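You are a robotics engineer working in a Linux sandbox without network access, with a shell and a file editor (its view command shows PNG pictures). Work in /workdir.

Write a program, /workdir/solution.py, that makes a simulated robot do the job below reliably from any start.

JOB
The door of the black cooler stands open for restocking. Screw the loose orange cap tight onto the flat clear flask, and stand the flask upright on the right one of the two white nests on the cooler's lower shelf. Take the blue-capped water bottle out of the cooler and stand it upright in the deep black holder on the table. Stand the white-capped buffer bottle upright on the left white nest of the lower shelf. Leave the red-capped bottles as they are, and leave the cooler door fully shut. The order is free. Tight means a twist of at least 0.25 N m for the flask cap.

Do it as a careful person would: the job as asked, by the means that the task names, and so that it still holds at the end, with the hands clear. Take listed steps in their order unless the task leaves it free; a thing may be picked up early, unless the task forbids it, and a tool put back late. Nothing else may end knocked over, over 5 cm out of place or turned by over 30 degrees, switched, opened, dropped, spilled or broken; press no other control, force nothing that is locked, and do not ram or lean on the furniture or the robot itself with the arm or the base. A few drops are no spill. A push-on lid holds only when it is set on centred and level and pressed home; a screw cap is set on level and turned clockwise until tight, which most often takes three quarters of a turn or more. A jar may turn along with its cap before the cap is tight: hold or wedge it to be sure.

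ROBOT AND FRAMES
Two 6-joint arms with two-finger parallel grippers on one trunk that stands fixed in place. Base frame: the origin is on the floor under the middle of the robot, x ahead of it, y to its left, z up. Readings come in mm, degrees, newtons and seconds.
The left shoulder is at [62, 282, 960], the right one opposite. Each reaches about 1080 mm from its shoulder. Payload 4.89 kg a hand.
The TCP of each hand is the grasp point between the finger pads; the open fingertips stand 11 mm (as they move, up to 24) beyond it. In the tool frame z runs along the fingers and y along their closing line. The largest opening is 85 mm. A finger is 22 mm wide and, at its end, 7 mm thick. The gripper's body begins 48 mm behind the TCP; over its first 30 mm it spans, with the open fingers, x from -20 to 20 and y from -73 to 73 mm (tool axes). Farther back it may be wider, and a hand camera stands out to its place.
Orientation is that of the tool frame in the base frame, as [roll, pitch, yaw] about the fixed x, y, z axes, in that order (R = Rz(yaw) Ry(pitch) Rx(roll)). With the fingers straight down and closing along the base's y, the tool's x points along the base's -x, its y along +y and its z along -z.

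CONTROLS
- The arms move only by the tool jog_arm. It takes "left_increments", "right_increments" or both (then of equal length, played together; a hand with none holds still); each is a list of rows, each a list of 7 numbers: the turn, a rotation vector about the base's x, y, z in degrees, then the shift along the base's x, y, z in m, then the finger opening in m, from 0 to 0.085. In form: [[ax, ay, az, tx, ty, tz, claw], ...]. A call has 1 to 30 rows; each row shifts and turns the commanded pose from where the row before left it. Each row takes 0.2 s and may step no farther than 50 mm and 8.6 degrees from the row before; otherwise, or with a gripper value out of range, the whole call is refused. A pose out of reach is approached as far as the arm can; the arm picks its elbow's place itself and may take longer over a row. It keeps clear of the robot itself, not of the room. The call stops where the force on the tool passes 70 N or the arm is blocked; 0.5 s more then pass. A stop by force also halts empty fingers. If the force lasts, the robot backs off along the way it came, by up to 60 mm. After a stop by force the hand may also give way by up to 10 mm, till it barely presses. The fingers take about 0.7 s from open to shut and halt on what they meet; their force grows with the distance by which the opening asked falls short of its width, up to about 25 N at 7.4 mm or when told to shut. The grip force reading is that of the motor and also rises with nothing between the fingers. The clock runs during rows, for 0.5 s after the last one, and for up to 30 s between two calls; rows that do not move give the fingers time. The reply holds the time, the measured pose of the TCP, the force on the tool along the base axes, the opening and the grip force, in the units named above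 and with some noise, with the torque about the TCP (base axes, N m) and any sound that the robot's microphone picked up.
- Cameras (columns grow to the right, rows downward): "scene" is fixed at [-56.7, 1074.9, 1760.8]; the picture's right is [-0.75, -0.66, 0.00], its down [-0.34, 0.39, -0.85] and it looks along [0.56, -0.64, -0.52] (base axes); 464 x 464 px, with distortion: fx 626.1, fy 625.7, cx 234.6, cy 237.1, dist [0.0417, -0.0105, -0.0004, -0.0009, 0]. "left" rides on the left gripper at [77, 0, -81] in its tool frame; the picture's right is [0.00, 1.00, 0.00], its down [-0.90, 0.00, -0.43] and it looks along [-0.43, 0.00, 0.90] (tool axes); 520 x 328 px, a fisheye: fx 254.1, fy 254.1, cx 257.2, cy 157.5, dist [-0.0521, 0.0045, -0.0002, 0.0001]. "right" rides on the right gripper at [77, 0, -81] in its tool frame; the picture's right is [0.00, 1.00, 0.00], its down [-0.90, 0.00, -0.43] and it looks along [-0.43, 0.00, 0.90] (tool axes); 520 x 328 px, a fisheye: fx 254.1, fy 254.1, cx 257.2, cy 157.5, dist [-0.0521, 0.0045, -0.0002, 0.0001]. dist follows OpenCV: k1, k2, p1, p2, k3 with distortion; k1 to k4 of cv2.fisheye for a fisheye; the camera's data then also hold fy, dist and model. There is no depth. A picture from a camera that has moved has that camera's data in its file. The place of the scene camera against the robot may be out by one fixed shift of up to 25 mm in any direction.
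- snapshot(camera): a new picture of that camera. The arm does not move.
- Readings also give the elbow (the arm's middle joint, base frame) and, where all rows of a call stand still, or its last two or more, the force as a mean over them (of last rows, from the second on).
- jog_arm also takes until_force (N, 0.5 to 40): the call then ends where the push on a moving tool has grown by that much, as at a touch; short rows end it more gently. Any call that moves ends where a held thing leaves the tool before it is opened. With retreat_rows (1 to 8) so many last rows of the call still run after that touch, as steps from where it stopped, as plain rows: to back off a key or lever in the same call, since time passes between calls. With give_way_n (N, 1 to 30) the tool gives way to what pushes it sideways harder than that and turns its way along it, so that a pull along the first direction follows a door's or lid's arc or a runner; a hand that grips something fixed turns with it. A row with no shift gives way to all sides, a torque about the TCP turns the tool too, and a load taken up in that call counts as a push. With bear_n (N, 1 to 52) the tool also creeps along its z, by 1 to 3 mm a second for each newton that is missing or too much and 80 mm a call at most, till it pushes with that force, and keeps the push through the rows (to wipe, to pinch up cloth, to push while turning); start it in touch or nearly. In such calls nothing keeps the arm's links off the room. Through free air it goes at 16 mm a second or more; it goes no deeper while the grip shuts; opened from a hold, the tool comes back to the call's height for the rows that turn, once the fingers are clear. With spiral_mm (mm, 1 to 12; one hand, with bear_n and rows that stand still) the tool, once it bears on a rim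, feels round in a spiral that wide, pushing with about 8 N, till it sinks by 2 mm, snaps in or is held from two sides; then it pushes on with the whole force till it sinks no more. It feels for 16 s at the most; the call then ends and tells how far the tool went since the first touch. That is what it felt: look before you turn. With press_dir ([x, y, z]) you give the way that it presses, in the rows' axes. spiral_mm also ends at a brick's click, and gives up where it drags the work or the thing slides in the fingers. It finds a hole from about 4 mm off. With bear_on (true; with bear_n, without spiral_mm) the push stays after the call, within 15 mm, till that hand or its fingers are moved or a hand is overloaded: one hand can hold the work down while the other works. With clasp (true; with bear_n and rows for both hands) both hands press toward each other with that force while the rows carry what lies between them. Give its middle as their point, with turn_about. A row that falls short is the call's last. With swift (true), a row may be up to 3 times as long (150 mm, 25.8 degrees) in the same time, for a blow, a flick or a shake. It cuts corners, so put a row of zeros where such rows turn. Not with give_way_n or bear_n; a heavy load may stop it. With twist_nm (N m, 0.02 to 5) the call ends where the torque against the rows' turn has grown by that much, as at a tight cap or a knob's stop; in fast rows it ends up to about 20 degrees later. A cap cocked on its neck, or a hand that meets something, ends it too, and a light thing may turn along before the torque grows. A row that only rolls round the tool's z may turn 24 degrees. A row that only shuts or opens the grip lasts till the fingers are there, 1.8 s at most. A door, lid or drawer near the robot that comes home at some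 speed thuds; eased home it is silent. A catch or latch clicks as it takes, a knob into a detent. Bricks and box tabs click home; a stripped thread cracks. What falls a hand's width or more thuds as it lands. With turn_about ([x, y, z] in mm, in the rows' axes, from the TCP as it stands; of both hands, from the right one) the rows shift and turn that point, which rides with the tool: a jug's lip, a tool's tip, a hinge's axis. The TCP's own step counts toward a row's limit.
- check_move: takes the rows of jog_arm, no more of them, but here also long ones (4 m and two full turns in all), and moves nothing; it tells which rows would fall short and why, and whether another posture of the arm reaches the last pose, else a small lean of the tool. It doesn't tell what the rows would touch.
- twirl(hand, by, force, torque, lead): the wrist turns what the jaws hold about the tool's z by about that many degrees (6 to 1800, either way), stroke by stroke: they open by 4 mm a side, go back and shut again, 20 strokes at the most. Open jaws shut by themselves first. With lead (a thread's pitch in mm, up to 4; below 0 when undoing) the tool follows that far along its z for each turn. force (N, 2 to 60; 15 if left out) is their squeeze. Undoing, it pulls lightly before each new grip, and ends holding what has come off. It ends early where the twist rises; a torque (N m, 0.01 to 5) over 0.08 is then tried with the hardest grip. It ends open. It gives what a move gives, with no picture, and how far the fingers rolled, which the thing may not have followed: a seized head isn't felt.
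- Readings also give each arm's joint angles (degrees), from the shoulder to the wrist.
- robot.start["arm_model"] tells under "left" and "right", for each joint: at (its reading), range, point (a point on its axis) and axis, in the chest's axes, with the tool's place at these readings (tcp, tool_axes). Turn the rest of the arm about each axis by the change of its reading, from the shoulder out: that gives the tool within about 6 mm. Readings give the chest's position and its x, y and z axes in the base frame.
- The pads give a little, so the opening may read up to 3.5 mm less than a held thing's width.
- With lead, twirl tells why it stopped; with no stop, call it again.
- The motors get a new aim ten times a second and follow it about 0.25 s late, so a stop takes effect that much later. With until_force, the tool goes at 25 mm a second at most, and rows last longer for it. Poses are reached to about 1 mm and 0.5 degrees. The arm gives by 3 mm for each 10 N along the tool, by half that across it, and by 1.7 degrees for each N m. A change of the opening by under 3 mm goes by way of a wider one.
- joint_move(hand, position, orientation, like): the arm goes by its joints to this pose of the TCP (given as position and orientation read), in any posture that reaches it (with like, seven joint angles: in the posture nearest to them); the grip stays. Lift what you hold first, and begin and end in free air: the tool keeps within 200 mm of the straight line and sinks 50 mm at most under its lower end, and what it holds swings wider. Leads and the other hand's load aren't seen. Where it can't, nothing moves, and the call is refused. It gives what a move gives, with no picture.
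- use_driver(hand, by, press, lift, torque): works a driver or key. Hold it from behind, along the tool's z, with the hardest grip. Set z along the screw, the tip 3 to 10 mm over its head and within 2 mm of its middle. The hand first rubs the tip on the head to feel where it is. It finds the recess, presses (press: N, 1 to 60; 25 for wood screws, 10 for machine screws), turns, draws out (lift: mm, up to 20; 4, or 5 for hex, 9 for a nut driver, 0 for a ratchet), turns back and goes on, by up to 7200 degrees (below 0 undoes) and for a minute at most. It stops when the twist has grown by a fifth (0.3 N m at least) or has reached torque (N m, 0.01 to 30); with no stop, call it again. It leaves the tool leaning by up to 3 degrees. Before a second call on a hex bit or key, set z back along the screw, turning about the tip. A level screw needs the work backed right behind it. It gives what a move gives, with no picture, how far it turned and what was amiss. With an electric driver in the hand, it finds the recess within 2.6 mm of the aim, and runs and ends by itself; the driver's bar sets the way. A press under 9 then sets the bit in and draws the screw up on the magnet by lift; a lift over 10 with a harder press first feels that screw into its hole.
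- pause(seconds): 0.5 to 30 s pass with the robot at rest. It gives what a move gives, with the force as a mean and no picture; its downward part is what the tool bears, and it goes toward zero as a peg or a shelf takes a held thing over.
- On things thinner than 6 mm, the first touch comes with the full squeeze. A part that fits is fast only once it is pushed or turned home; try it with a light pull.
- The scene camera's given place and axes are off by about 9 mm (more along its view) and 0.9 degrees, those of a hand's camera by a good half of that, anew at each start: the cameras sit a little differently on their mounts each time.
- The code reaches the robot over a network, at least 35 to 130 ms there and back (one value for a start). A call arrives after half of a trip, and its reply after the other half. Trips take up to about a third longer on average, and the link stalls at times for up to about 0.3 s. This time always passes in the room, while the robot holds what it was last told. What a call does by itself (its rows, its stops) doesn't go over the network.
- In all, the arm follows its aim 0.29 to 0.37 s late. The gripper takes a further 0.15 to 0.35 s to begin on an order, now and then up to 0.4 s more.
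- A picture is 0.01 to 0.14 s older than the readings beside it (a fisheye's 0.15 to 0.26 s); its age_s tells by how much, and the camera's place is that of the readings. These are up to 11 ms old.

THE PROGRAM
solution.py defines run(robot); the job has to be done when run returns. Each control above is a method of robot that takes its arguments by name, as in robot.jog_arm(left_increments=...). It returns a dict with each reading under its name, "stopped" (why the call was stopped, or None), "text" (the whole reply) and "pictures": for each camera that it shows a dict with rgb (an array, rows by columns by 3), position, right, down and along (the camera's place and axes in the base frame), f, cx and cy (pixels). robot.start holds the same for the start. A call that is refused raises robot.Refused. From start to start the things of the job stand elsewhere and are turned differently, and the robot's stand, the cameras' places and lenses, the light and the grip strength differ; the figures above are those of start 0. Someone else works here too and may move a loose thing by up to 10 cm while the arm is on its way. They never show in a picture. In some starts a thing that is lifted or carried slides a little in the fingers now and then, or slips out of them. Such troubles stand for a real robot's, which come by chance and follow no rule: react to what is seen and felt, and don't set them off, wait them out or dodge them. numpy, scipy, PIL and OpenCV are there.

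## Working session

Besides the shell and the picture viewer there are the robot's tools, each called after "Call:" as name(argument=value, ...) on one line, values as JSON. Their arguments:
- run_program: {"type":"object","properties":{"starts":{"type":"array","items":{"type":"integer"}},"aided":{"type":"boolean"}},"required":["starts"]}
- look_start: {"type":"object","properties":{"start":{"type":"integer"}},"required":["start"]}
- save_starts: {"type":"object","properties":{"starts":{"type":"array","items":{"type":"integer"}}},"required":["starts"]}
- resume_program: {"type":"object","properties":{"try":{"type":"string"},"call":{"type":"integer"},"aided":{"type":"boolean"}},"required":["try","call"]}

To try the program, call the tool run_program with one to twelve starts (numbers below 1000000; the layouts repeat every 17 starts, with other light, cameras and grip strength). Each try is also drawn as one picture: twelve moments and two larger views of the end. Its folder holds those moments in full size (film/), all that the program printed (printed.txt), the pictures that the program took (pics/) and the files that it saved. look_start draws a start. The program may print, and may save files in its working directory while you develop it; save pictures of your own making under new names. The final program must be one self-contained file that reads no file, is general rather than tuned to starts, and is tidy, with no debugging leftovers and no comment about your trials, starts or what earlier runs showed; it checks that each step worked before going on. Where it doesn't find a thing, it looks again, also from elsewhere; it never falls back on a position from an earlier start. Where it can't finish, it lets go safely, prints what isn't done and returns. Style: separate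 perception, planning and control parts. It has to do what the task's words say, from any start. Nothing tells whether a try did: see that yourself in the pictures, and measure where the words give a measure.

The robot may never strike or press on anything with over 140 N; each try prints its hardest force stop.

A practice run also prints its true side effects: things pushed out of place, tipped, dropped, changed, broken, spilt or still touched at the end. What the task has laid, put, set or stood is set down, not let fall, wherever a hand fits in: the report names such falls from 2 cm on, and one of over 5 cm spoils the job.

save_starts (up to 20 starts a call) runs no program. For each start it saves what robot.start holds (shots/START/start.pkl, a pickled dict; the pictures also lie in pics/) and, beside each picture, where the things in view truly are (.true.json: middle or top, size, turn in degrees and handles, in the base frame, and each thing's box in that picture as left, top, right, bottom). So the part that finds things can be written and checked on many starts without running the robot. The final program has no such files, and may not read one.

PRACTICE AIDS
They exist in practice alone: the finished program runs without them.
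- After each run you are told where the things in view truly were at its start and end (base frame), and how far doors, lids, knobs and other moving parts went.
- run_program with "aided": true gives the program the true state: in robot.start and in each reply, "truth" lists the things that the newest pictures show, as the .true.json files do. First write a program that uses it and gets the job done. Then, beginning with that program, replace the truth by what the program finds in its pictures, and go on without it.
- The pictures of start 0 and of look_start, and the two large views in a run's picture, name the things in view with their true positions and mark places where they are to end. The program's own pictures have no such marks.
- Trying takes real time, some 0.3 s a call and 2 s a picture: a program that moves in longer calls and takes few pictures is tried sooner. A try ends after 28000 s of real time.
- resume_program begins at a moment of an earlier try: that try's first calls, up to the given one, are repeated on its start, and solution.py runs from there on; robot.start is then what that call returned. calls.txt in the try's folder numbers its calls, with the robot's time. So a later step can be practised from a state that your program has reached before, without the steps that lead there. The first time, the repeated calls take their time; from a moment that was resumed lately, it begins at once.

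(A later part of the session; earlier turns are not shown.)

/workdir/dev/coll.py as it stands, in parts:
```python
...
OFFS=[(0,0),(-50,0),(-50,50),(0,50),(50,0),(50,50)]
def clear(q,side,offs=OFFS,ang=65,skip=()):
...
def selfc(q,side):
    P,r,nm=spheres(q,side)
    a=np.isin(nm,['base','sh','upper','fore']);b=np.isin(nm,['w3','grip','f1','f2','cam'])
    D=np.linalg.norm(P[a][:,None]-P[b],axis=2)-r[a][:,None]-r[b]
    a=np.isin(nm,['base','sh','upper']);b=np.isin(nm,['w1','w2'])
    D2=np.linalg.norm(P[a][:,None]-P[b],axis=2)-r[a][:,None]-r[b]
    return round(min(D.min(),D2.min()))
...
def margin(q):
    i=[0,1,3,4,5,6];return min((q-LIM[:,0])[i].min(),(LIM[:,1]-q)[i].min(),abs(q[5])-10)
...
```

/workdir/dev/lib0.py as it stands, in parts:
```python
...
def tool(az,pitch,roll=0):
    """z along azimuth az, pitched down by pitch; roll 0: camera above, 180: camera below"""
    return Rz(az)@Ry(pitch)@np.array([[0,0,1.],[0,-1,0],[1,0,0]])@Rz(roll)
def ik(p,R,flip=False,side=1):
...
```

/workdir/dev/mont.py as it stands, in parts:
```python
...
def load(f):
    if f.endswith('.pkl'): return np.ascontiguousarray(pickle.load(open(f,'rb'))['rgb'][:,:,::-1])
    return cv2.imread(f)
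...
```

Call:
run_program(starts=[0], aided=true)

```text
start 0: the program ran to its end; ended at 155 s after 101 calls; force stops 0; side effects: flask is still touched; flask/cap is still touched; picture: runs/010_start0/film.png
truly, at the start (base frame, mm): culture flask middle [867.0, 376.0, 878.0], turned 23.0 degrees; lower right cooler nest top [800.0, -135.0, 1015.0], turned -90.0 degrees; sterile water bottle middle [800.0, 0.0, 1103.0], turned -90.0 degrees; deep plate holder seat top [690.0, 372.0, 806.0], turned -90.0 degrees; buffer bottle middle [697.0, 603.0, 888.0], turned 81.0 degrees; lower left cooler nest top [800.0, 0.0, 1015.0], turned -90.0 degrees; cooler door middle [408.0, -206.0, 1289.0], turned to 65.0 degrees (shut 0.0, open 120.0)
truly, at the end (base frame, mm): culture flask middle [-340.0, 180.0, 1034.0], turned -101.0 degrees; lower right cooler nest top [800.0, -135.0, 1015.0], turned -90.0 degrees; sterile water bottle middle [800.0, 0.0, 1103.0], turned -90.0 degrees; deep plate holder seat top [690.0, 372.0, 806.0], turned -90.0 degrees; buffer bottle middle [697.0, 603.0, 888.0], turned 81.0 degrees; lower left cooler nest top [800.0, 0.0, 1015.0], turned -90.0 degrees; cooler door middle [408.0, -206.0, 1289.0], turned to 65.0 degrees (shut 0.0, open 120.0); flask cap middle [-340.0, 180.0, 1107.0], turned -94.0 degrees
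truly, parts that move: cooler door turns from 0 (shut) to 120 (open) degrees: 65 at the start, 65 to 65 on the way, 65 at the end

    flask cap {'centre': [-340.0, 179.0, 1107.0], 'yaw': -35.0, 'tilt': 0, 'foot_top_z': [1099.0, 1116.0]}
    culture flask {'centre': [-340.0, 180.0, 1034.0], 'yaw': -101.0, 'tilt': 1, 'foot_top_z': [955.0, 1112.0]}
    R [0.07, -0.1, -0.03] [-0.4, -1.3, 0.3] 38.9
2 t 147.5 p [-339.8, 180.1, 1114.8] o [179.7, 0.0, 44.2] F [-0.1, 1.0, -1.0] T [0.04, 0.0, 0.02] w 28.3 24.4 q [132.4, -6.0, 0.0, 99.7, 93.7, 90.3, -3.4] stop None []
    flask cap {'centre': [-340.0, 180.0, 1107.0], 'yaw': -47.0, 'tilt': 0, 'foot_top_z': [1099.0, 1116.0]}
    culture flask {'centre': [-340.0, 180.0, 1034.0], 'yaw': -101.0, 'tilt': 0, 'foot_top_z': [955.0, 1112.0]}
    R [-0.01, -0.1, -0.05] [-1.2, -0.4, -0.1] 38.9
3 t 149.0 p [-339.8, 179.7, 1114.8] o [179.8, -0.1, 32.1] F [1.5, 0.7, -0.6] T [0.0, -0.03, 0.06] w 28.3 24.1 q [132.4, -5.9, 0.0, 99.7, 93.7, 90.2, -15.5] stop None []
    flask cap {'centre': [-340.0, 179.0, 1107.0], 'yaw': -59.0, 'tilt': 1, 'foot_top_z': [1099.0, 1116.0]}
    culture flask {'centre': [-340.0, 180.0, 1034.0], 'yaw': -100.0, 'tilt': 1, 'foot_top_z': [955.0, 1112.0]}
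    R [0.02, -0.13, 0.0] [-0.6, -0.3, 0.0] 38.9
4 t 150.7 p [-339.6, 180.3, 1114.9] o [179.8, 0.0, 20.1] F [2.4, 0.0, 0.2] T [-0.04, 0.0, 0.01] w 28.3 25.0 q [132.5, -6.1, 0.0, 99.9, 93.9, 90.2, -27.4] stop None []
    flask cap {'centre': [-340.0, 180.0, 1107.0], 'yaw': -71.0, 'tilt': 0, 'foot_top_z': [1098.0, 1116.0]}
    culture flask {'centre': [-340.0, 180.0, 1034.0], 'yaw': -100.0, 'tilt': 0, 'foot_top_z': [955.0, 1112.0]}
    R [-0.01, -0.13, -0.05] [-1.8, 0.4, 0.5] 38.9
5 t 152.3 p [-339.7, 179.8, 1115.2] o [179.9, 0.1, 8.5] F [1.2, 1.5, -2.0] T [-0.02, 0.03, 0.29] w 28.3 24.5 q [132.3, -6.1, 0.0, 99.8, 93.9, 90.0, -39.2] stop None []
    flask cap {'centre': [-340.0, 180.0, 1107.0], 'yaw': -83.0, 'tilt': 0, 'foot_top_z': [1099.0, 1116.0]}
    culture flask {'centre': [-340.0, 180.0, 1034.0], 'yaw': -101.0, 'tilt': 0, 'foot_top_z': [956.0, 1113.0]}
    R [0.05, -0.11, -0.26] [-1.6, 0.4, 0.8] 38.9
6 t 153.8 p [-339.3, 179.9, 1115.0] o [179.9, 0.2, -3.0] F [0.4, -0.7, -3.3] T [-0.02, 0.03, 0.46] w 28.3 24.7 q [132.2, -6.2, 0.0, 100.0, 94.0, 89.9, -50.8] stop None []
    flask cap {'centre': [-340.0, 180.0, 1107.0], 'yaw': -94.0, 'tilt': 0, 'foot_top_z': [1099.0, 1116.0]}
    culture flask {'centre': [-340.0, 180.0, 1034.0], 'yaw': -101.0, 'tilt': 0, 'foot_top_z': [956.0, 1112.0]}
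    R [-0.01, -0.12, -0.44] [-1.4, 0.4, 0.6] 38.9
   TEXT []
[0.03, 0.02, 0.46] [-0.01, -0.13, -0.45]
```

```bash
cd /workdir; cat runs/010_start0/printed.txt | cut -c1-230
```

```text
   fine [1.5, -0.2, -3.7] [0.21, 0.24, 0.1]
   fine [-0.2, -0.1, -0.2] [-0.17, -0.1, 0.1]
peck t 22.7 p [868.9, 376.1, 980.9] o [179.8, -0.1, -150.1] F [-0.1, 0.8, 0.7] T [0.02, 0.04, 0.05] w 28.6 24.9 q [-6.4, 46.6, 0.0, 47.7, 94.1, 90.2, 23.5] stop stopped in row 7 (left hand): the force on the tool changed by as muc
  dF [ 0.8 -1.1  0.1] dT [10. 10. 20.] contact [-10.  10.] [868.9, 376.1, 980.9]
    flask cap {'centre': [869.0, 377.0, 964.0], 'yaw': -67.0, 'tilt': 0, 'foot_top_z': [956.0, 973.0]}
    culture flask {'centre': [867.0, 376.0, 878.0], 'yaw': 23.0, 'tilt': 0, 'foot_top_z': [800.0, 956.0]}
   fine [-0.39, 0.49, 1.9] [-0.17, -0.1, 0.1]
   fine [-0.49, 0.29, 0.0] [-0.17, -0.1, 0.1]
   fine [0.21, -0.41, -0.2] [-0.17, -0.1, -0.4]
   fine [0.11, 0.09, 0.3] [0.21, 0.24, 0.1]
peck t 35.9 p [868.4, 376.3, 981.0] o [-179.7, 0.1, -150.1] F [-0.4, -0.4, 0.8] T [0.02, 0.03, -0.01] w 28.6 24.9 q [-6.5, 46.2, 0.0, 48.3, 94.7, 89.8, 23.4] stop stopped in row 7 (left hand): the force on the tool changed by as m
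  dF [ 0.4  0.8 -1.3] dT [20. 20. 20.] contact [-20.  20.] [868.3, 376.3, 981.0]
    flask cap {'centre': [869.0, 377.0, 965.0], 'yaw': -67.0, 'tilt': 0, 'foot_top_z': [956.0, 973.0]}
    culture flask {'centre': [867.0, 376.0, 878.0], 'yaw': 23.0, 'tilt': 0, 'foot_top_z': [800.0, 956.0]}
   fine [-0.69, 0.69, 2.4] [0.21, 0.24, 0.1]
   fine [-0.09, -0.01, -0.5] [-0.17, -0.1, 0.1]
peck t 45.0 p [867.7, 376.9, 981.0] o [179.8, -0.1, -150.1] F [0.8, -0.1, 1.1] T [0.02, 0.01, 0.01] w 28.6 25.2 q [-6.4, 46.4, 0.0, 48.0, 94.3, 90.1, 23.5] stop stopped in row 7 (left hand): the force on the tool changed by as muc
  dF [0.3 0.1 0.7] dT [-10.  30. -10.] contact [-30. -10.] [867.7, 376.9, 981.0]
    flask cap {'centre': [868.0, 377.0, 964.0], 'yaw': -67.0, 'tilt': 0, 'foot_top_z': [956.0, 973.0]}
    culture flask {'centre': [867.0, 376.0, 878.0], 'yaw': 23.0, 'tilt': 0, 'foot_top_z': [800.0, 956.0]}
   fine [-0.45, -0.13, 2.0] [-0.17, -0.1, 0.1]
   fine [0.05, 0.27, 0.5] [0.21, 0.24, 0.1]
   fine [-0.05, 0.17, -0.5] [-0.17, -0.1, -0.4]
peck t 56.1 p [867.2, 376.3, 980.8] o [179.8, 0.0, -149.6] F [-0.7, 0.1, 0.8] T [-0.04, 0.01, -0.04] w 28.6 24.7 q [-6.4, 46.3, 0.0, 48.2, 94.4, 90.1, 24.0] stop stopped in row 6 (left hand): the force on the tool changed by as mu
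  dF [ 0.3 -0.3  0.6] dT [-50.  10.  20.] contact [-10. -50.] [867.2, 376.3, 980.8]
    flask cap {'centre': [868.0, 377.0, 964.0], 'yaw': -66.0, 'tilt': 0, 'foot_top_z': [956.0, 973.0]}
    culture flask {'centre': [867.0, 376.0, 878.0], 'yaw': 23.0, 'tilt': 0, 'foot_top_z': [800.0, 956.0]}
   fine [-0.29, -1.12, 1.9] [-0.17, -0.1, -0.4]
   fine [0.21, 0.28, -0.2] [-0.17, -0.1, 0.1]
   fine [0.21, 0.08, -0.3] [0.55, -0.15, 0.1]
peck t 67.4 p [867.2, 376.6, 980.8] o [-179.6, -0.4, -150.1] F [0.1, 0.3, 0.9] T [0.02, 0.0, -0.01] w 28.6 25.3 q [-6.6, 46.3, 0.0, 48.2, 94.2, 89.5, 23.3] stop stopped in row 7 (left hand): the force on the tool changed by as muc
  dF [-0.3 -1.6  0.5] dT [-30.  30. -20.] contact [-30. -30.] [867.2, 376.7, 980.8]
    flask cap {'centre': [868.0, 377.0, 964.0], 'yaw': -67.0, 'tilt': 1, 'foot_top_z': [956.0, 973.0]}
    culture flask {'centre': [867.0, 376.0, 878.0], 'yaw': 23.0, 'tilt': 0, 'foot_top_z': [800.0, 956.0]}
   fine [-0.49, -1.21, 2.7] [0.55, -0.15, 0.1]
   fine [0.11, 0.79, -0.3] [-0.17, -0.1, 0.1]
   fine [0.21, -0.61, -0.4] [-0.17, -0.1, 0.1]
   fine [-0.29, 0.19, 0.4] [0.21, 0.24, 0.1]
peck t 82.7 p [866.3, 376.0, 970.6] o [179.8, 0.0, -149.7] F [-0.4, 0.1, 1.5] T [0.03, -0.03, -0.02] w 28.6 25.1 q [-6.4, 46.3, 0.0, 49.8, 95.9, 90.2, 23.9] stop stopped in row 12 (left hand): the force on the tool changed by as m
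  dF [-0.7 -0.4 -0.3] dT [-30.  50.  30.] contact [-50. -30.] [866.4, 376.0, 970.7]
    flask cap {'centre': [867.0, 376.0, 954.0], 'yaw': -66.0, 'tilt': 0, 'foot_top_z': [945.0, 963.0]}
    culture flask {'centre': [867.0, 377.0, 878.0], 'yaw': 23.0, 'tilt': 0, 'foot_top_z': [800.0, 956.0]}
0 t 85.8 p [867.0, 375.8, 970.0] o [179.9, 0.2, 162.3] F [0.0, 0.2, 7.5] T [0.02, 0.15, 0.02] w 28.6 24.9 q [-6.4, 46.2, 0.0, 50.0, 96.5, 90.0, -24.1] stop None []
   TEXT []
    flask cap {'centre': [868.0, 376.0, 953.0], 'yaw': -114.0, 'tilt': 0, 'foot_top_z': [945.0, 962.0]}
    culture flask {'centre': [868.0, 376.0, 878.0], 'yaw': 16.0, 'tilt': 0, 'foot_top_z': [800.0, 956.0]}
1 t 87.3 p [866.9, 375.7, 969.6] o [179.7, 0.3, 114.4] F [0.0, -0.3, 7.9] T [-0.04, 0.1, 0.05] w 28.6 24.5 q [-6.5, 46.1, 0.0, 50.4, 96.8, 89.8, -72.0] stop None []
   TEXT []
    flask cap {'centre': [867.0, 375.0, 953.0], 'yaw': -162.0, 'tilt': 0, 'foot_top_z': [944.0, 962.0]}
    culture flask {'centre': [868.0, 375.0, 878.0], 'yaw': 14.0, 'tilt': 0, 'foot_top_z': [800.0, 956.0]}
2 t 88.9 p [867.3, 375.4, 969.1] o [179.7, 0.0, 66.4] F [0.5, -0.9, 6.9] T [-0.15, 0.02, -0.01] w 28.6 24.5 q [-6.4, 46.2, 0.0, 50.2, 96.7, 89.9, -120.0] stop None []
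   TEXT []
    flask cap {'centre': [867.0, 375.0, 953.0], 'yaw': 150.0, 'tilt': 0, 'foot_top_z': [944.0, 961.0]}
    culture flask {'centre': [868.0, 375.0, 878.0], 'yaw': 13.0, 'tilt': 0, 'foot_top_z': [800.0, 956.0]}
3 t 90.5 p [867.7, 375.2, 968.6] o [179.8, -0.2, 18.4] F [1.6, -1.2, 6.4] T [-0.2, 0.01, 0.01] w 28.6 24.9 q [-6.4, 46.3, 0.0, 50.1, 96.6, 89.8, -168.0] stop None []
   TEXT []
    flask cap {'centre': [867.0, 375.0, 952.0], 'yaw': 102.0, 'tilt': 0, 'foot_top_z': [943.0, 961.0]}
    culture flask {'centre': [867.0, 375.0, 878.0], 'yaw': 13.0, 'tilt': 0, 'foot_top_z': [800.0, 956.0]}
regrasp t 100.7 p [866.9, 375.7, 959.8] o [179.9, 0.3, -167.1] F [-0.2, 0.4, -0.8] T [0.0, -0.02, -0.02] w 28.3 25.0 q [-6.4, 46.3, 0.0, 51.3, 97.9, 90.2, 6.6] stop None []
    flask cap {'centre': [867.0, 376.0, 983.0], 'yaw': 102.0, 'tilt': 1, 'foot_top_z': [974.0, 991.0]}
    culture flask {'centre': [867.0, 375.0, 909.0], 'yaw': 13.0, 'tilt': 1, 'foot_top_z': [830.0, 987.0]}
 t 116.2 p [-394.7, -28.1, 1231.9] o [-150.4, 59.7, -42.4] F [0.7, 0.2, 0.1] T [-0.02, -0.01, 0.01] w 85.0 0.0 q [137.9, 0.0, 0.0, 109.9, 169.5, 119.9, 0.2] stop None []
 t 120.5 p [-355.0, 92.3, 1020.9] o [-13.7, 89.9, 66.2] F [0.6, -0.9, 0.0] T [0.0, -0.03, 0.0] w 75.4 0.0 q [134.5, 46.4, 0.0, 101.5, 238.0, 144.6, -0.1] stop None []
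 t 125.6 p [268.3, 290.9, 1199.0] o [179.9, 0.0, -179.8] F [-0.6, 0.2, -1.0] T [-0.02, -0.02, -0.02] w 28.3 24.5 q [-1.3, -37.6, 0.0, 106.0, 68.4, 90.1, -1.1] stop None []
 t 131.8 p [-157.8, 430.2, 1157.6] o [-179.8, 0.3, 34.8] F [0.6, 0.3, -0.1] T [0.03, -0.02, 0.01] w 28.3 24.5 q [144.5, -44.4, 0.0, 114.2, 70.1, 89.8, -0.6] stop None []
 t 134.1 p [-339.4, 239.6, 1131.9] o [-179.8, -0.3, 80.0] F [-0.6, -0.6, -0.5] T [0.0, 0.02, 0.02] w 28.3 25.2 q [137.7, -10.1, 0.0, 100.8, 90.5, 89.7, 37.7] stop None []
 t 135.3 p [-338.8, 180.3, 1115.5] o [179.8, 0.0, 80.0] F [-0.2, -0.1, -0.6] T [0.04, 0.01, 0.02] w 28.3 25.1 q [132.4, -6.1, 0.0, 99.7, 93.5, 90.2, 32.3] stop None []
    flask cap {'centre': [-339.0, 180.0, 1107.0], 'yaw': -11.0, 'tilt': 0, 'foot_top_z': [1099.0, 1116.0]}
    culture flask {'centre': [-340.0, 180.0, 1033.0], 'yaw': -100.0, 'tilt': 0, 'foot_top_z': [955.0, 1112.0]}
 t 139.4 p [-340.1, 175.9, 1018.8] o [-62.9, 89.9, 16.9] F [-0.2, 1.1, 0.4] T [-0.01, -0.01, 0.01] w 75.4 0.1 q [127.5, 49.5, 0.0, 94.5, 234.1, 137.6, -0.1] stop None []
 t 141.6 p [-340.2, 175.9, 1018.7] o [-92.5, 90.0, -12.6] F [0.0, -0.7, -0.1] T [-0.04, 0.04, 0.0] w 38.9 24.6 q [127.4, 49.5, 0.0, 94.6, 234.1, 137.6, 0.0] stop None []
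 t 141.6 p [-339.5, 180.7, 1114.8] o [179.7, 0.0, 80.0] F [0.5, 1.0, 0.0] T [0.0, -0.07, -0.01] w 28.3 24.9 q [132.5, -6.0, 0.0, 99.7, 93.6, 90.3, 32.4] stop None []
0 t 144.3 p [-340.0, 180.1, 1115.0] o [179.6, 0.0, 68.1] F [0.8, 1.7, -0.8] T [0.06, -0.09, 0.03] w 28.3 25.0 q [132.5, -5.9, 0.0, 99.6, 93.5, 90.3, 20.6] stop None []
    flask cap {'centre': [-340.0, 179.0, 1108.0], 'yaw': -23.0, 'tilt': 0, 'foot_top_z': [1099.0, 1116.0]}
    culture flask {'centre': [-340.0, 180.0, 1034.0], 'yaw': -100.0, 'tilt': 0, 'foot_top_z': [955.0, 1112.0]}
    R [0.04, -0.09, -0.03] [-1.7, -1.3, -0.2] 38.9
1 t 145.9 p [-339.9, 180.1, 1114.8] o [179.6, -0.1, 56.1] F [0.5, 0.6, -0.3] T [0.04, 0.03, 0.03] w 28.3 24.5 q [132.5, -5.9, 0.0, 99.6, 93.6, 90.3, 8.6] stop None []
    flask cap {'centre': [-340.0, 179.0, 1107.0], 'yaw': -35.0, 'tilt': 0, 'foot_top_z': [1099.0, 1116.0]}
    culture flask {'centre': [-340.0, 180.0, 1034.0], 'yaw': -101.0, 'tilt': 1, 'foot_top_z': [955.0, 1112.0]}
    R [0.07, -0.1, -0.03] [-0.4, -1.3, 0.3] 38.9
2 t 147.5 p [-339.8, 180.1, 1114.8] o [179.7, 0.0, 44.2] F [-0.1, 1.0, -1.0] T [0.04, 0.0, 0.02] w 28.3 24.4 q [132.4, -6.0, 0.0, 99.7, 93.7, 90.3, -3.4] stop None []
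    flask cap {'centre': [-340.0, 180.0, 1107.0], 'yaw': -47.0, 'tilt': 0, 'foot_top_z': [1099.0, 1116.0]}
    culture flask {'centre': [-340.0, 180.0, 1034.0], 'yaw': -101.0, 'tilt': 0, 'foot_top_z': [955.0, 1112.0]}
    R [-0.01, -0.1, -0.05] [-1.2, -0.4, -0.1] 38.9
3 t 149.0 p [-339.8, 179.7, 1114.8] o [179.8, -0.1, 32.1] F [1.5, 0.7, -0.6] T [0.0, -0.03, 0.06] w 28.3 24.1 q [132.4, -5.9, 0.0, 99.7, 93.7, 90.2, -15.5] stop None []
    flask cap {'centre': [-340.0, 179.0, 1107.0], 'yaw': -59.0, 'tilt': 1, 'foot_top_z': [1099.0, 1116.0]}
    culture flask {'centre': [-340.0, 180.0, 1034.0], 'yaw': -100.0, 'tilt': 1, 'foot_top_z': [955.0, 1112.0]}
    R [0.02, -0.13, 0.0] [-0.6, -0.3, 0.0] 38.9
4 t 150.7 p [-339.6, 180.3, 1114.9] o [179.8, 0.0, 20.1] F [2.4, 0.0, 0.2] T [-0.04, 0.0, 0.01] w 28.3 25.0 q [132.5, -6.1, 0.0, 99.9, 93.9, 90.2, -27.4] stop None []
    flask cap {'centre': [-340.0, 180.0, 1107.0], 'yaw': -71.0, 'tilt': 0, 'foot_top_z': [1098.0, 1116.0]}
    culture flask {'centre': [-340.0, 180.0, 1034.0], 'yaw': -100.0, 'tilt': 0, 'foot_top_z': [955.0, 1112.0]}
    R [-0.01, -0.13, -0.05] [-1.8, 0.4, 0.5] 38.9
5 t 152.3 p [-339.7, 179.8, 1115.2] o [179.9, 0.1, 8.5] F [1.2, 1.5, -2.0] T [-0.02, 0.03, 0.29] w 28.3 24.5 q [132.3, -6.1, 0.0, 99.8, 93.9, 90.0, -39.2] stop None []
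    flask cap {'centre': [-340.0, 180.0, 1107.0], 'yaw': -83.0, 'tilt': 0, 'foot_top_z': [1099.0, 1116.0]}
    culture flask {'centre': [-340.0, 180.0, 1034.0], 'yaw': -101.0, 'tilt': 0, 'foot_top_z': [956.0, 1113.0]}
    R [0.05, -0.11, -0.26] [-1.6, 0.4, 0.8] 38.9
6 t 153.8 p [-339.3, 179.9, 1115.0] o [179.9, 0.2, -3.0] F [0.4, -0.7, -3.3] T [-0.02, 0.03, 0.46] w 28.3 24.7 q [132.2, -6.2, 0.0, 100.0, 94.0, 89.9, -50.8] stop None []
    flask cap {'centre': [-340.0, 180.0, 1107.0], 'yaw': -94.0, 'tilt': 0, 'foot_top_z': [1099.0, 1116.0]}
    culture flask {'centre': [-340.0, 180.0, 1034.0], 'yaw': -101.0, 'tilt': 0, 'foot_top_z': [956.0, 1112.0]}
    R [-0.01, -0.12, -0.44] [-1.4, 0.4, 0.6] 38.9
   TEXT []
[0.03, 0.02, 0.46] [-0.01, -0.13, -0.45]
```

```bash
cd /workdir; cat summ.py | head -30; python3 - <<'EOF'
import json,glob,pickle,numpy as np
for i in range(17):
    D={}
    for f in glob.glob(f'shots/{i}/pics/*.true.json'):
        for t in json.load(open(f))['things']: D[t['name']]=t
    s=pickle.load(open(f'shots/{i}/start.pkl','rb'))
    def g(n):
        t=D.get(n)
        if not t: return None
        p=t.get('centre') or t.get('top');return [int(p[0]),int(p[1]),int(t['yaw'])]
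    print(i,'nest',g('lower left cooler nest'),'water',g('sterile water bottle'),'hold',g('deep plate holder seat'),'flask',g('culture flask'),'cap',g('flask cap'),'buf',g('buffer bottle'),'L',s['left_position'],s['left_orientation'],'R',s['right_position'],s['right_orientation'])
EOF
```

```text
import json,pickle,glob,numpy as np,cv2
for i in range(17):
    s=pickle.load(open(f'shots/{i}/start.pkl','rb'))
    th={}
    for c in ['scene','left','right']:
        for t in json.load(open(f'shots/{i}/pics/000_{c}.true.json'))['things']:
            th[t['name']]=t
    print('---',i,'L',s['left_position'],s['left_orientation'],'R',s['right_position'],s['right_orientation'],'cam',s['pictures']['scene']['position'],s['pictures']['scene']['f'],s['pictures']['scene']['rgb'].shape,s['pictures']['left']['f'],s['pictures']['left']['rgb'].shape, s['pictures']['left']['model'])
    for n in sorted(th):
        t=dict(th[n]);t.pop('name');t.pop('box',0);t.pop('tilt',0);t.pop('moves',0);t.pop('axis',0)
        print('   ',n,t)
0 nest [800, 0, -90] water [800, 0, -90] hold [690, 372, -90] flask [867, 376, 23] cap None buf [697, 603, 81] L [374.2, 291.5, 1293.3] [-180.0, 0.0, 180.0] R [485.4, -437.2, 1229.5] [-179.9, 0.0, -180.0]
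1 nest [800, 0, -90] water [800, 0, -90] hold [690, 346, -90] flask [874, 411, -88] cap None buf [662, 561, 44] L [353.0, 316.8, 1329.6] [-180.0, 0.0, -180.0] R [485.3, -437.4, 1229.7] [-180.0, 0.0, -180.0]
2 nest [800, 0, -90] water [800, 0, -90] hold [690, 357, -90] flask [883, 433, -3] cap None buf [739, 611, 4] L [433.8, 355.0, 1281.2] [-180.0, 0.0, -180.0] R [485.2, -437.2, 1229.6] [180.0, 0.0, 180.0]
3 nest [800, 50, -90] water [819, 46, -54] hold [690, 520, -90] flask [842, 416, -65] cap None buf [739, 720, -1] L [462.3, 477.0, 1257.8] [179.9, 0.0, 180.0] R [383.4, -281.8, 1229.5] [-180.0, 0.0, -180.0]
4 nest [850, 50, -90] water [850, 50, -90] hold [740, 386, -90] flask [909, 485, 3] cap None buf [826, 648, -179] L [371.3, 295.1, 1314.3] [180.0, 0.0, 180.0] R [512.6, -281.8, 1229.4] [-180.0, 0.0, 180.0]
5 nest [800, 0, -90] water [800, 0, -90] hold [722, 420, -90] flask [884, 418, 86] cap None buf [700, 654, -48] L [373.9, 291.9, 1331.9] [-180.0, 0.0, 180.0] R [485.3, -437.2, 1229.7] [-180.0, 0.0, 180.0]
6 nest [800, 50, -90] water [802, 32, -10] hold [690, 413, -90] flask [865, 456, -152] cap None buf [646, 661, -40] L [353.9, 315.7, 1333.3] [-180.0, 0.0, 180.0] R [383.5, -282.1, 1229.5] [180.0, 0.0, -180.0]
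7 nest [750, 50, -90] water [750, 50, -90] hold [640, 433, -90] flask [789, 469, 74] cap None buf [748, 719, -101] L [399.3, 393.5, 1290.5] [180.0, 0.0, 180.0] R [383.4, -281.9, 1229.5] [180.0, 0.0, 180.0]
8 nest [800, 0, -90] water [800, 0, -90] hold [690, 386, -90] flask [819, 355, 36] cap None buf [775, 564, 17] L [444.4, 341.5, 1272.1] [180.0, 0.0, -180.0] R [485.4, -437.5, 1229.6] [180.0, 0.0, -180.0]
9 nest [850, 0, -90] water [866, -1, -23] hold [740, 386, -90] flask [900, 346, -90] cap None buf [769, 606, 78] L [347.0, 323.5, 1315.1] [180.0, 0.0, 180.0] R [383.3, -281.9, 1229.5] [-180.0, 0.0, 180.0]
10 nest [800, 0, -90] water [793, 18, 5] hold [690, 366, -90] flask [871, 388, 139] cap None buf [711, 650, 145] L [438.9, 348.4, 1252.0] [-180.0, 0.0, 180.0] R [485.4, -437.1, 1229.6] [180.0, 0.0, 180.0]
11 nest [800, 0, -90] water [777, -11, -90] hold [690, 448, -90] flask [818, 361, -9] cap None buf [777, 617, -92] L [331.7, 339.2, 1343.6] [-180.0, 0.0, 180.0] R [485.2, -437.4, 1229.4] [180.0, 0.0, 180.0]
12 nest [800, 0, -90] water [800, 0, -90] hold [690, 359, -90] flask [879, 402, -96] cap None buf [781, 560, 92] L [414.7, 377.1, 1294.9] [-180.0, 0.0, 180.0] R [485.4, -437.3, 1229.4] [180.0, 0.0, 180.0]
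13 nest [800, 0, -90] water [800, 0, -90] hold [690, 444, -90] flask [868, 415, 113] cap None buf [699, 571, 63] L [372.0, 294.4, 1315.5] [-180.0, 0.0, -180.0] R [485.3, -437.4, 1229.7] [180.0, 0.0, -180.0]
14 nest [800, 0, -90] water [784, -1, 83] hold [690, 385, -90] flask [885, 344, 71] cap None buf [720, 621, -11] L [386.5, 274.8, 1312.0] [-180.0, 0.0, 180.0] R [485.3, -437.2, 1229.7] [-180.0, 0.0, -180.0]
15 nest [800, 0, -90] water [832, -7, 175] hold [690, 383, -90] flask [859, 373, -1] cap None buf [666, 635, 85] L [358.2, 311.0, 1314.3] [-180.0, 0.0, -180.0] R [485.3, -437.1, 1229.5] [180.0, 0.0, 180.0]
16 nest [800, 0, -90] water [824, -5, 35] hold [662, 420, -90] flask [878, 332, -71] cap None buf [788, 614, 150] L [473.5, 464.3, 1244.9] [-180.0, 0.0, 180.0] R [485.3, -437.3, 1229.5] [180.0, 0.0, 180.0]
```

```bash
cd /workdir/dev; python3 - <<'EOF'
from coll import *
for name,p0 in (('right nest',(790,-135,1095)),('left nest',(800,0,1115)),('flask',(850,380,885)),('holder',(690,372,906)),('buf',(700,620,900))):
  for flip in (0,1):
    for pitch in (5,10,20,30):
        out=[]
        for az in (-30,-20,-10,0,10,20):
            R=tool(az,pitch);best=(1e9,);mg=1e9;sc=1e9
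            for o in OFFS:
                for back in (0,80,160,240):
                    q=ik(np.array(p0)+[o[0],o[1],0]-back*R[:,2],R,flip)
                    if q is None: best=(-999,'ik');continue
                    best=min(best,clear(q,1,[o]));mg=min(mg,margin(q));sc=min(sc,selfc(q,1))
            out.append(f'{az}:{best[0]}{best[1][:4]}/{mg:.0f}/{sc}')
        print(name,'AB'[flip],pitch,' '.join(f'{x:22s}' for x in out))
EOF
```

```text
right nest A 5 -30:29s1/-5/47         -20:38s1/-4/56         -10:36door/-3/51       0:-46door/-2/36        10:-59door/0/23        20:-999ik/-1/16       
right nest A 10 -30:41s1/-5/55         -20:50s1/-4/63         -10:37door/-1/54       0:-44door/1/38         10:-59door/5/25        20:-59door/3/16       
right nest A 20 -30:46cl/-5/69         -20:70s2/-3/70         -10:43door/2/57        0:-34door/7/43         10:-57door/14/32       20:-58door/12/19      
right nest A 30 -30:36s2/-5/75         -20:40s2/-2/71         -10:42s2/5/62          0:-19door/12/51        10:-58door/20/41       20:-59door/22/35      
right nest B 5 -30:44cl/42/74         -20:60s1/38/68         -10:35door/29/45       0:-48door/8/10         10:-999ik/1/-21        20:-999ik/1/-32       
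right nest B 10 -30:41s2/35/71         -20:47s2/30/69         -10:30door/18/44       0:-999ik/22/6          10:-999ik/11/-22       20:-999ik/9/-24       
right nest B 20 -30:-2s2/6/56          -20:-999ik/25/65       -10:-999ik/12/45       0:-999ik/16/9          10:-999ik/9/-9         20:-999ik/1000000000/1000000000.0
right nest B 30 -30:-999ik/10/48       -20:-999ik/19/55       -10:-999ik/-1/48       0:-999ik/-1/20         10:-999ik/1000000000/1000000000.0 20:-999ik/1000000000/1000000000.0
left nest A 5 -30:33cl/-4/42         -20:34cl/-5/49         -10:36cl/-4/57         0:50cl/-3/45           10:5door/-1/30         20:-56door/1/20       
left nest A 10 -30:39cl/-3/52         -20:40cl/-5/57         -10:41cl/-3/64         0:52cl/-1/48           10:8door/2/32          20:-58door/6/22       
left nest A 20 -30:41cl/-1/65         -20:45cl/-5/69         -10:46cl/-2/67         0:53cl/3/53            10:21door/8/39         20:-42door/15/26      
left nest A 30 -30:14s2/1/71          -20:17s2/-5/75         -10:20s2/-1/70         0:21s2/6/58            10:20s2/14/47          20:-16door/23/39      
left nest B 5 -30:15cl/44/69         -20:18cl/45/75         -10:22cl/51/65         0:45cl/33/33           10:5door/18/-3         20:-59door/5/-29      
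left nest B 10 -30:4cl/50/68          -20:8cl/52/74          -10:14cl/49/65         0:40s2/35/31           10:0door/20/-7         20:-999ik/8/-24       
left nest B 20 -30:-23cl/39/61        -20:-18cl/39/65        -10:-1cl/34/67         0:0s2/23/33            10:-999ik/23/-1        20:-999ik/-3/-23      
left nest B 30 -30:-54cl/14/47        -20:-46cl/13/51        -10:-999ik/21/56       0:-999ik/10/42         10:-999ik/-1/12        20:-999ik/-9/-8       
flask A 5 -30:-55tabl/-4/26      -20:-55tabl/-1/22      -10:-55tabl/-9/26      0:-52tabl/-9/34        10:-55tabl/-9/38       20:-55tabl/-4/24      
flask A 10 -30:-31tabl/1/34       -20:-32tabl/2/25       -10:-33tabl/-1/25      0:-33tabl/-3/32        10:-33tabl/-5/40       20:-33tabl/-3/34      
flask A 20 -30:21tabl/11/48       -20:16tabl/9/41        -10:14tabl/3/36        0:14tabl/-2/36         10:13tabl/-5/43        20:13tabl/-1/53       
flask A 30 -30:69tabl/22/59       -20:66tabl/14/56       -10:62tabl/6/55        0:61tabl/-1/55         10:47cl/-5/59          20:13cl/1/65          
flask B 5 -30:51tabl/-4/61       -20:51tabl/6/61        -10:51tabl/20/63       0:51tabl/18/68         10:51cb/21/75          20:21cl/29/60         
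flask B 10 -30:58inc/1/57         -20:59tabl/9/61        -10:59tabl/25/64       0:59tabl/23/68         10:51cl/25/75          20:19cl/33/61         
flask B 20 -30:42inc/11/50        -20:70tabl/18/61       -10:70tabl/32/65       0:70tabl/34/69         10:52cl/35/75          20:15cl/42/64         
flask B 30 -30:27inc/22/44        -20:69tabl/29/55       -10:69tabl/40/62       0:69tabl/47/68         10:47cl/49/74          20:13cl/54/67         
holder A 5 -30:42beam/-5/22       -20:9beam/-8/-51       -10:-999ik/-10/-93     0:-999ik/-10/-83       10:-19beam/-10/-98     20:-10beam/-9/-18     
holder A 10 -30:64beam/0/19        -20:46beam/-6/-52      -10:-999ik/-13/-90     0:-999ik/-9/-93        10:13tabl/-9/-87       20:31beam/-8/-28      
holder A 20 -30:90cl/8/40          -20:77door/0/-6        -10:-23door/-7/-49     0:-999ik/-11/-79       10:74cl/-12/-87        20:62cl/-1/20         
holder A 30 -30:90tabl/14/54       -20:71door/8/40        -10:-6door/3/11        0:64door/-0/-12        10:72cl/-4/-1          20:61cl/0/48          
holder B 5 -30:56beam/-6/25       -20:-2beam/-5/-36      -10:-999ik/-4/-87      0:-999ik/1/-45         10:72tabl/-4/-93       20:62cl/10/35         
holder B 10 -30:80tabl/-4/26       -20:52beam/0/-36       -10:-999ik/-3/-86      0:-999ik/7/-28         10:75cl/3/-66          20:62cl/15/34         
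holder B 20 -30:90cl/-1/27         -20:86cl/10/17         -10:84cl/3/-57         0:-999ik/13/-5         10:74cl/17/20          20:62cl/26/41         
holder B 30 -30:90tabl/1/29        -20:86cl/11/35         -10:84cl/21/41         0:83cl/28/52           10:72cl/31/67          20:61cl/37/55         
buf A 5 -30:11inc/-5/42        -20:30inc/-5/30        -10:53inc/-5/24        0:19beam/-2/22         10:-98beam/-108/-98    20:-8beam/-9/-86      
buf A 10 -30:12inc/0/52         -20:30inc/0/39         -10:53inc/0/30         0:49beam/1/0           10:-999ik/-8/-37       20:28beam/-10/-87     
buf A 20 -30:13inc/10/61        -20:32inc/10/54        -10:53inc/10/44        0:74inc/4/15           10:85inc/-7/-57        20:85tabl/-9/-55      
buf A 30 -30:7inc/20/63         -20:36inc/20/62        -10:54inc/20/57        0:74inc/12/51          10:84inc/5/23          20:84tabl/-0/14       
buf B 5 -30:-4inc/-9/21        -20:30inc/-8/22        -10:53inc/-9/24        0:66tabl/-2/39         10:66tabl/-5/-6        20:66tabl/-2/-59      
buf B 10 -30:-8inc/-10/22       -20:30inc/-8/22        -10:53inc/-1/27        0:74inc/1/45           10:74tabl/1/3          20:74tabl/5/-43       
buf B 20 -30:-25inc/-10/23      -20:5inc/-10/24        -10:41inc/7/32         0:74inc/10/46          10:85inc/14/51         20:85tabl/19/36       
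buf B 30 -30:-48inc/-10/24      -20:-22inc/-7/26       -10:13inc/8/33         0:58inc/21/43          10:84inc/27/53         20:84tabl/33/61       
```

```bash
cd /workdir/dev; python3 - <<'EOF'
from coll import *
import json,glob
def chk(poses,o,flip=1):
    best=(1e9,);mg=1e9;sc=1e9
    for (p,R),(p2,R2) in zip(poses[:-1],poses[1:]):
        for t in np.linspace(0,1,6):
            Rt=Rot.from_rotvec(Rot.from_matrix(R2@R.T).as_rotvec()*t).as_matrix()@R
            q=ik(np.array(p)*(1-t)+np.array(p2)*t,Rt,flip)
            if q is None: return 'ik'
            best=min(best,clear(q,1,[o]));mg=min(mg,margin(q));sc=min(sc,selfc(q,1))
    return f'{best[0]}{best[1][:3]}/{mg:.0f}/{sc}'
for i in range(17):
    D={}
    for f in glob.glob(f'../shots/{i}/pics/*.true.json'):
        for t in json.load(open(f))['things']: D[t['name']]=np.array(t.get('centre') or t.get('top'))
    o=D['lower left cooler nest'][:2]-[800,0]
    h=D['deep plate holder seat']+[0,0,100];b=D['buffer bottle']+[0,0,12]
    print(i,'H',h[:2],*[f'{az}:{chk([(h+[0,0,150],tool(az,10)),(h,tool(az,10)),(h-70*tool(az,10)[:,2],tool(az,10)),(h+[0,0,150]-70*tool(az,10)[:,2],tool(az,10))],o):16s}' for az in (-20,-10,0,10,20)])
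    print(i,'B',b[:2],*[f'{az}:{chk([(b+[0,0,200],tool(az,10)),(b,tool(az,10)),(b-110*tool(az,10)[:,2],tool(az,10)),(b+[0,0,150]-110*tool(az,10)[:,2],tool(az,10))],o):16s}' for az in (-20,-10,0,10,20)])
EOF
```

```text
0 H [690. 372.] -20:80tab/29/64      -10:80tab/32/68      0:80tab/32/73      10:75cl/34/76       20:62cl/39/68      
0 B [697. 603.] -20:45inc/3/54       -10:70inc/12/62      0:74tab/26/64      10:74tab/31/67      20:74tab/30/72     
1 H [690. 346.] -20:61cl/33/65       -10:58cl/32/69       0:57cl/32/74       10:55cl/36/75       20:42cl/41/65      
1 B [662. 561.] -20:75tab/2/53       -10:75tab/11/62      0:75tab/25/64      10:75tab/23/67      20:75tab/24/73     
2 H [690. 357.] -20:71cl/31/65       -10:69cl/32/68       0:68cl/32/73       10:63cl/35/75       20:50cl/41/66      
2 B [739. 611.] -20:19inc/6/58       -10:55inc/17/62      0:74tab/31/65      10:74tab/38/68      20:74tab/37/73     
3 H [690. 520.] -20:80tab/12/62      -10:80tab/24/63      0:80tab/34/67      10:80tab/32/71      20:80tab/34/76     
3 B [739. 720.] -20:-30inc/2/46      -10:-3inc/10/60      0:24inc/22/63      10:35inc/37/66      20:42inc/43/70     
4 H [740. 386.] -20:51cl/31/65       -10:48cl/40/68       0:47cl/39/73       10:45cl/41/76       20:35cl/46/70      
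4 B [826. 648.] -20:12inc/10/59      -10:53inc/22/63      0:74tab/36/66      10:74tab/52/69      20:74tab/53/74     
5 H [722. 420.] -20:80tab/25/64      -10:80tab/38/67      0:80tab/36/71      10:80tab/37/76      20:80tab/42/72     
5 B [700. 654.] -20:-4inc/1/48       -10:19inc/9/61       0:40inc/22/63      10:51inc/35/66      20:58inc/33/71     
6 H [690. 413.] -20:77cl/23/63       -10:75cl/33/66       0:74cl/31/71       10:68cl/33/76       20:55cl/37/72      
6 B [646. 661.] -20:54inc/0/30       -10:71inc/3/56       0:78tab/14/62      10:78tab/29/64      20:77tab/26/68     
7 H [640. 433.] -20:80tab/15/62      -10:80tab/26/64      0:80tab/23/68      10:80tab/24/74      20:72cl/28/74      
7 B [748. 719.] -20:-63inc/2/47      -10:-14inc/11/60     0:25inc/23/63      10:36inc/38/66      20:43inc/45/70     
8 H [690. 386.] -20:80tab/27/64      -10:80tab/32/67      0:80tab/31/72      10:80tab/33/76      20:74cl/38/70      
8 B [775. 564.] -20:34inc/12/61      -10:71inc/24/63      0:74tab/40/66      10:74tab/41/71      20:74tab/42/76     
9 H [740. 386.] -20:80tab/31/65      -10:80tab/40/68      0:80tab/39/73      10:80tab/41/76      20:74cl/46/70      
9 B [769. 606.] -20:35inc/8/60       -10:64inc/20/63      0:74tab/35/65      10:74tab/42/69      20:74tab/42/74     
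10 H [690. 366.] -20:80cl/30/64       -10:78cl/32/68       0:77cl/32/73       10:70cl/34/75       20:57cl/40/67      
10 B [711. 650.] -20:-3inc/2/51       -10:22inc/11/61      0:44inc/24/63      10:55inc/37/66      20:62inc/34/71     
11 H [690. 448.] -20:80tab/19/63      -10:80tab/34/65      0:80tab/31/69      10:80tab/32/74      20:80tab/35/74     
11 B [777. 617.] -20:-2inc/9/59       -10:40inc/20/63      0:70inc/34/65      10:74tab/44/69      20:74tab/43/74     
12 H [690. 359.] -20:73cl/31/65       -10:71cl/32/68       0:70cl/32/73       10:64cl/35/75       20:51cl/40/67      
12 B [781. 560.] -20:32inc/13/61      -10:66inc/25/64      0:74tab/41/67      10:74tab/42/71      20:74tab/43/76     
13 H [690. 444.] -20:80tab/19/63      -10:80tab/34/65      0:80tab/31/69      10:80tab/32/74      20:80tab/35/74     
13 B [699. 571.] -20:74inc/4/58       -10:74tab/15/62      0:74tab/30/64      10:74tab/29/68      20:74tab/30/74     
14 H [690. 385.] -20:80tab/27/64      -10:80tab/32/67      0:80tab/31/72      10:80tab/34/76      20:73cl/39/70      
14 B [720. 621.] -20:20inc/4/55       -10:49inc/14/62      0:73inc/27/64      10:74tab/36/67      20:74tab/34/72     
15 H [690. 383.] -20:80tab/27/64      -10:80tab/32/67      0:80tab/31/72      10:80tab/34/76      20:72cl/39/69      
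15 B [666. 635.] -20:25inc/0/41       -10:44inc/7/60       0:59inc/19/63      10:70inc/29/65      20:74tab/27/70     
16 H [662. 420.] -20:80tab/19/63      -10:81tab/29/65      0:81tab/27/70      10:81tab/28/75      20:80tab/32/73     
16 B [788. 614.] -20:-8inc/10/60      -10:34inc/21/63      0:62inc/36/66      10:74tab/45/69      20:74tab/45/74     
```

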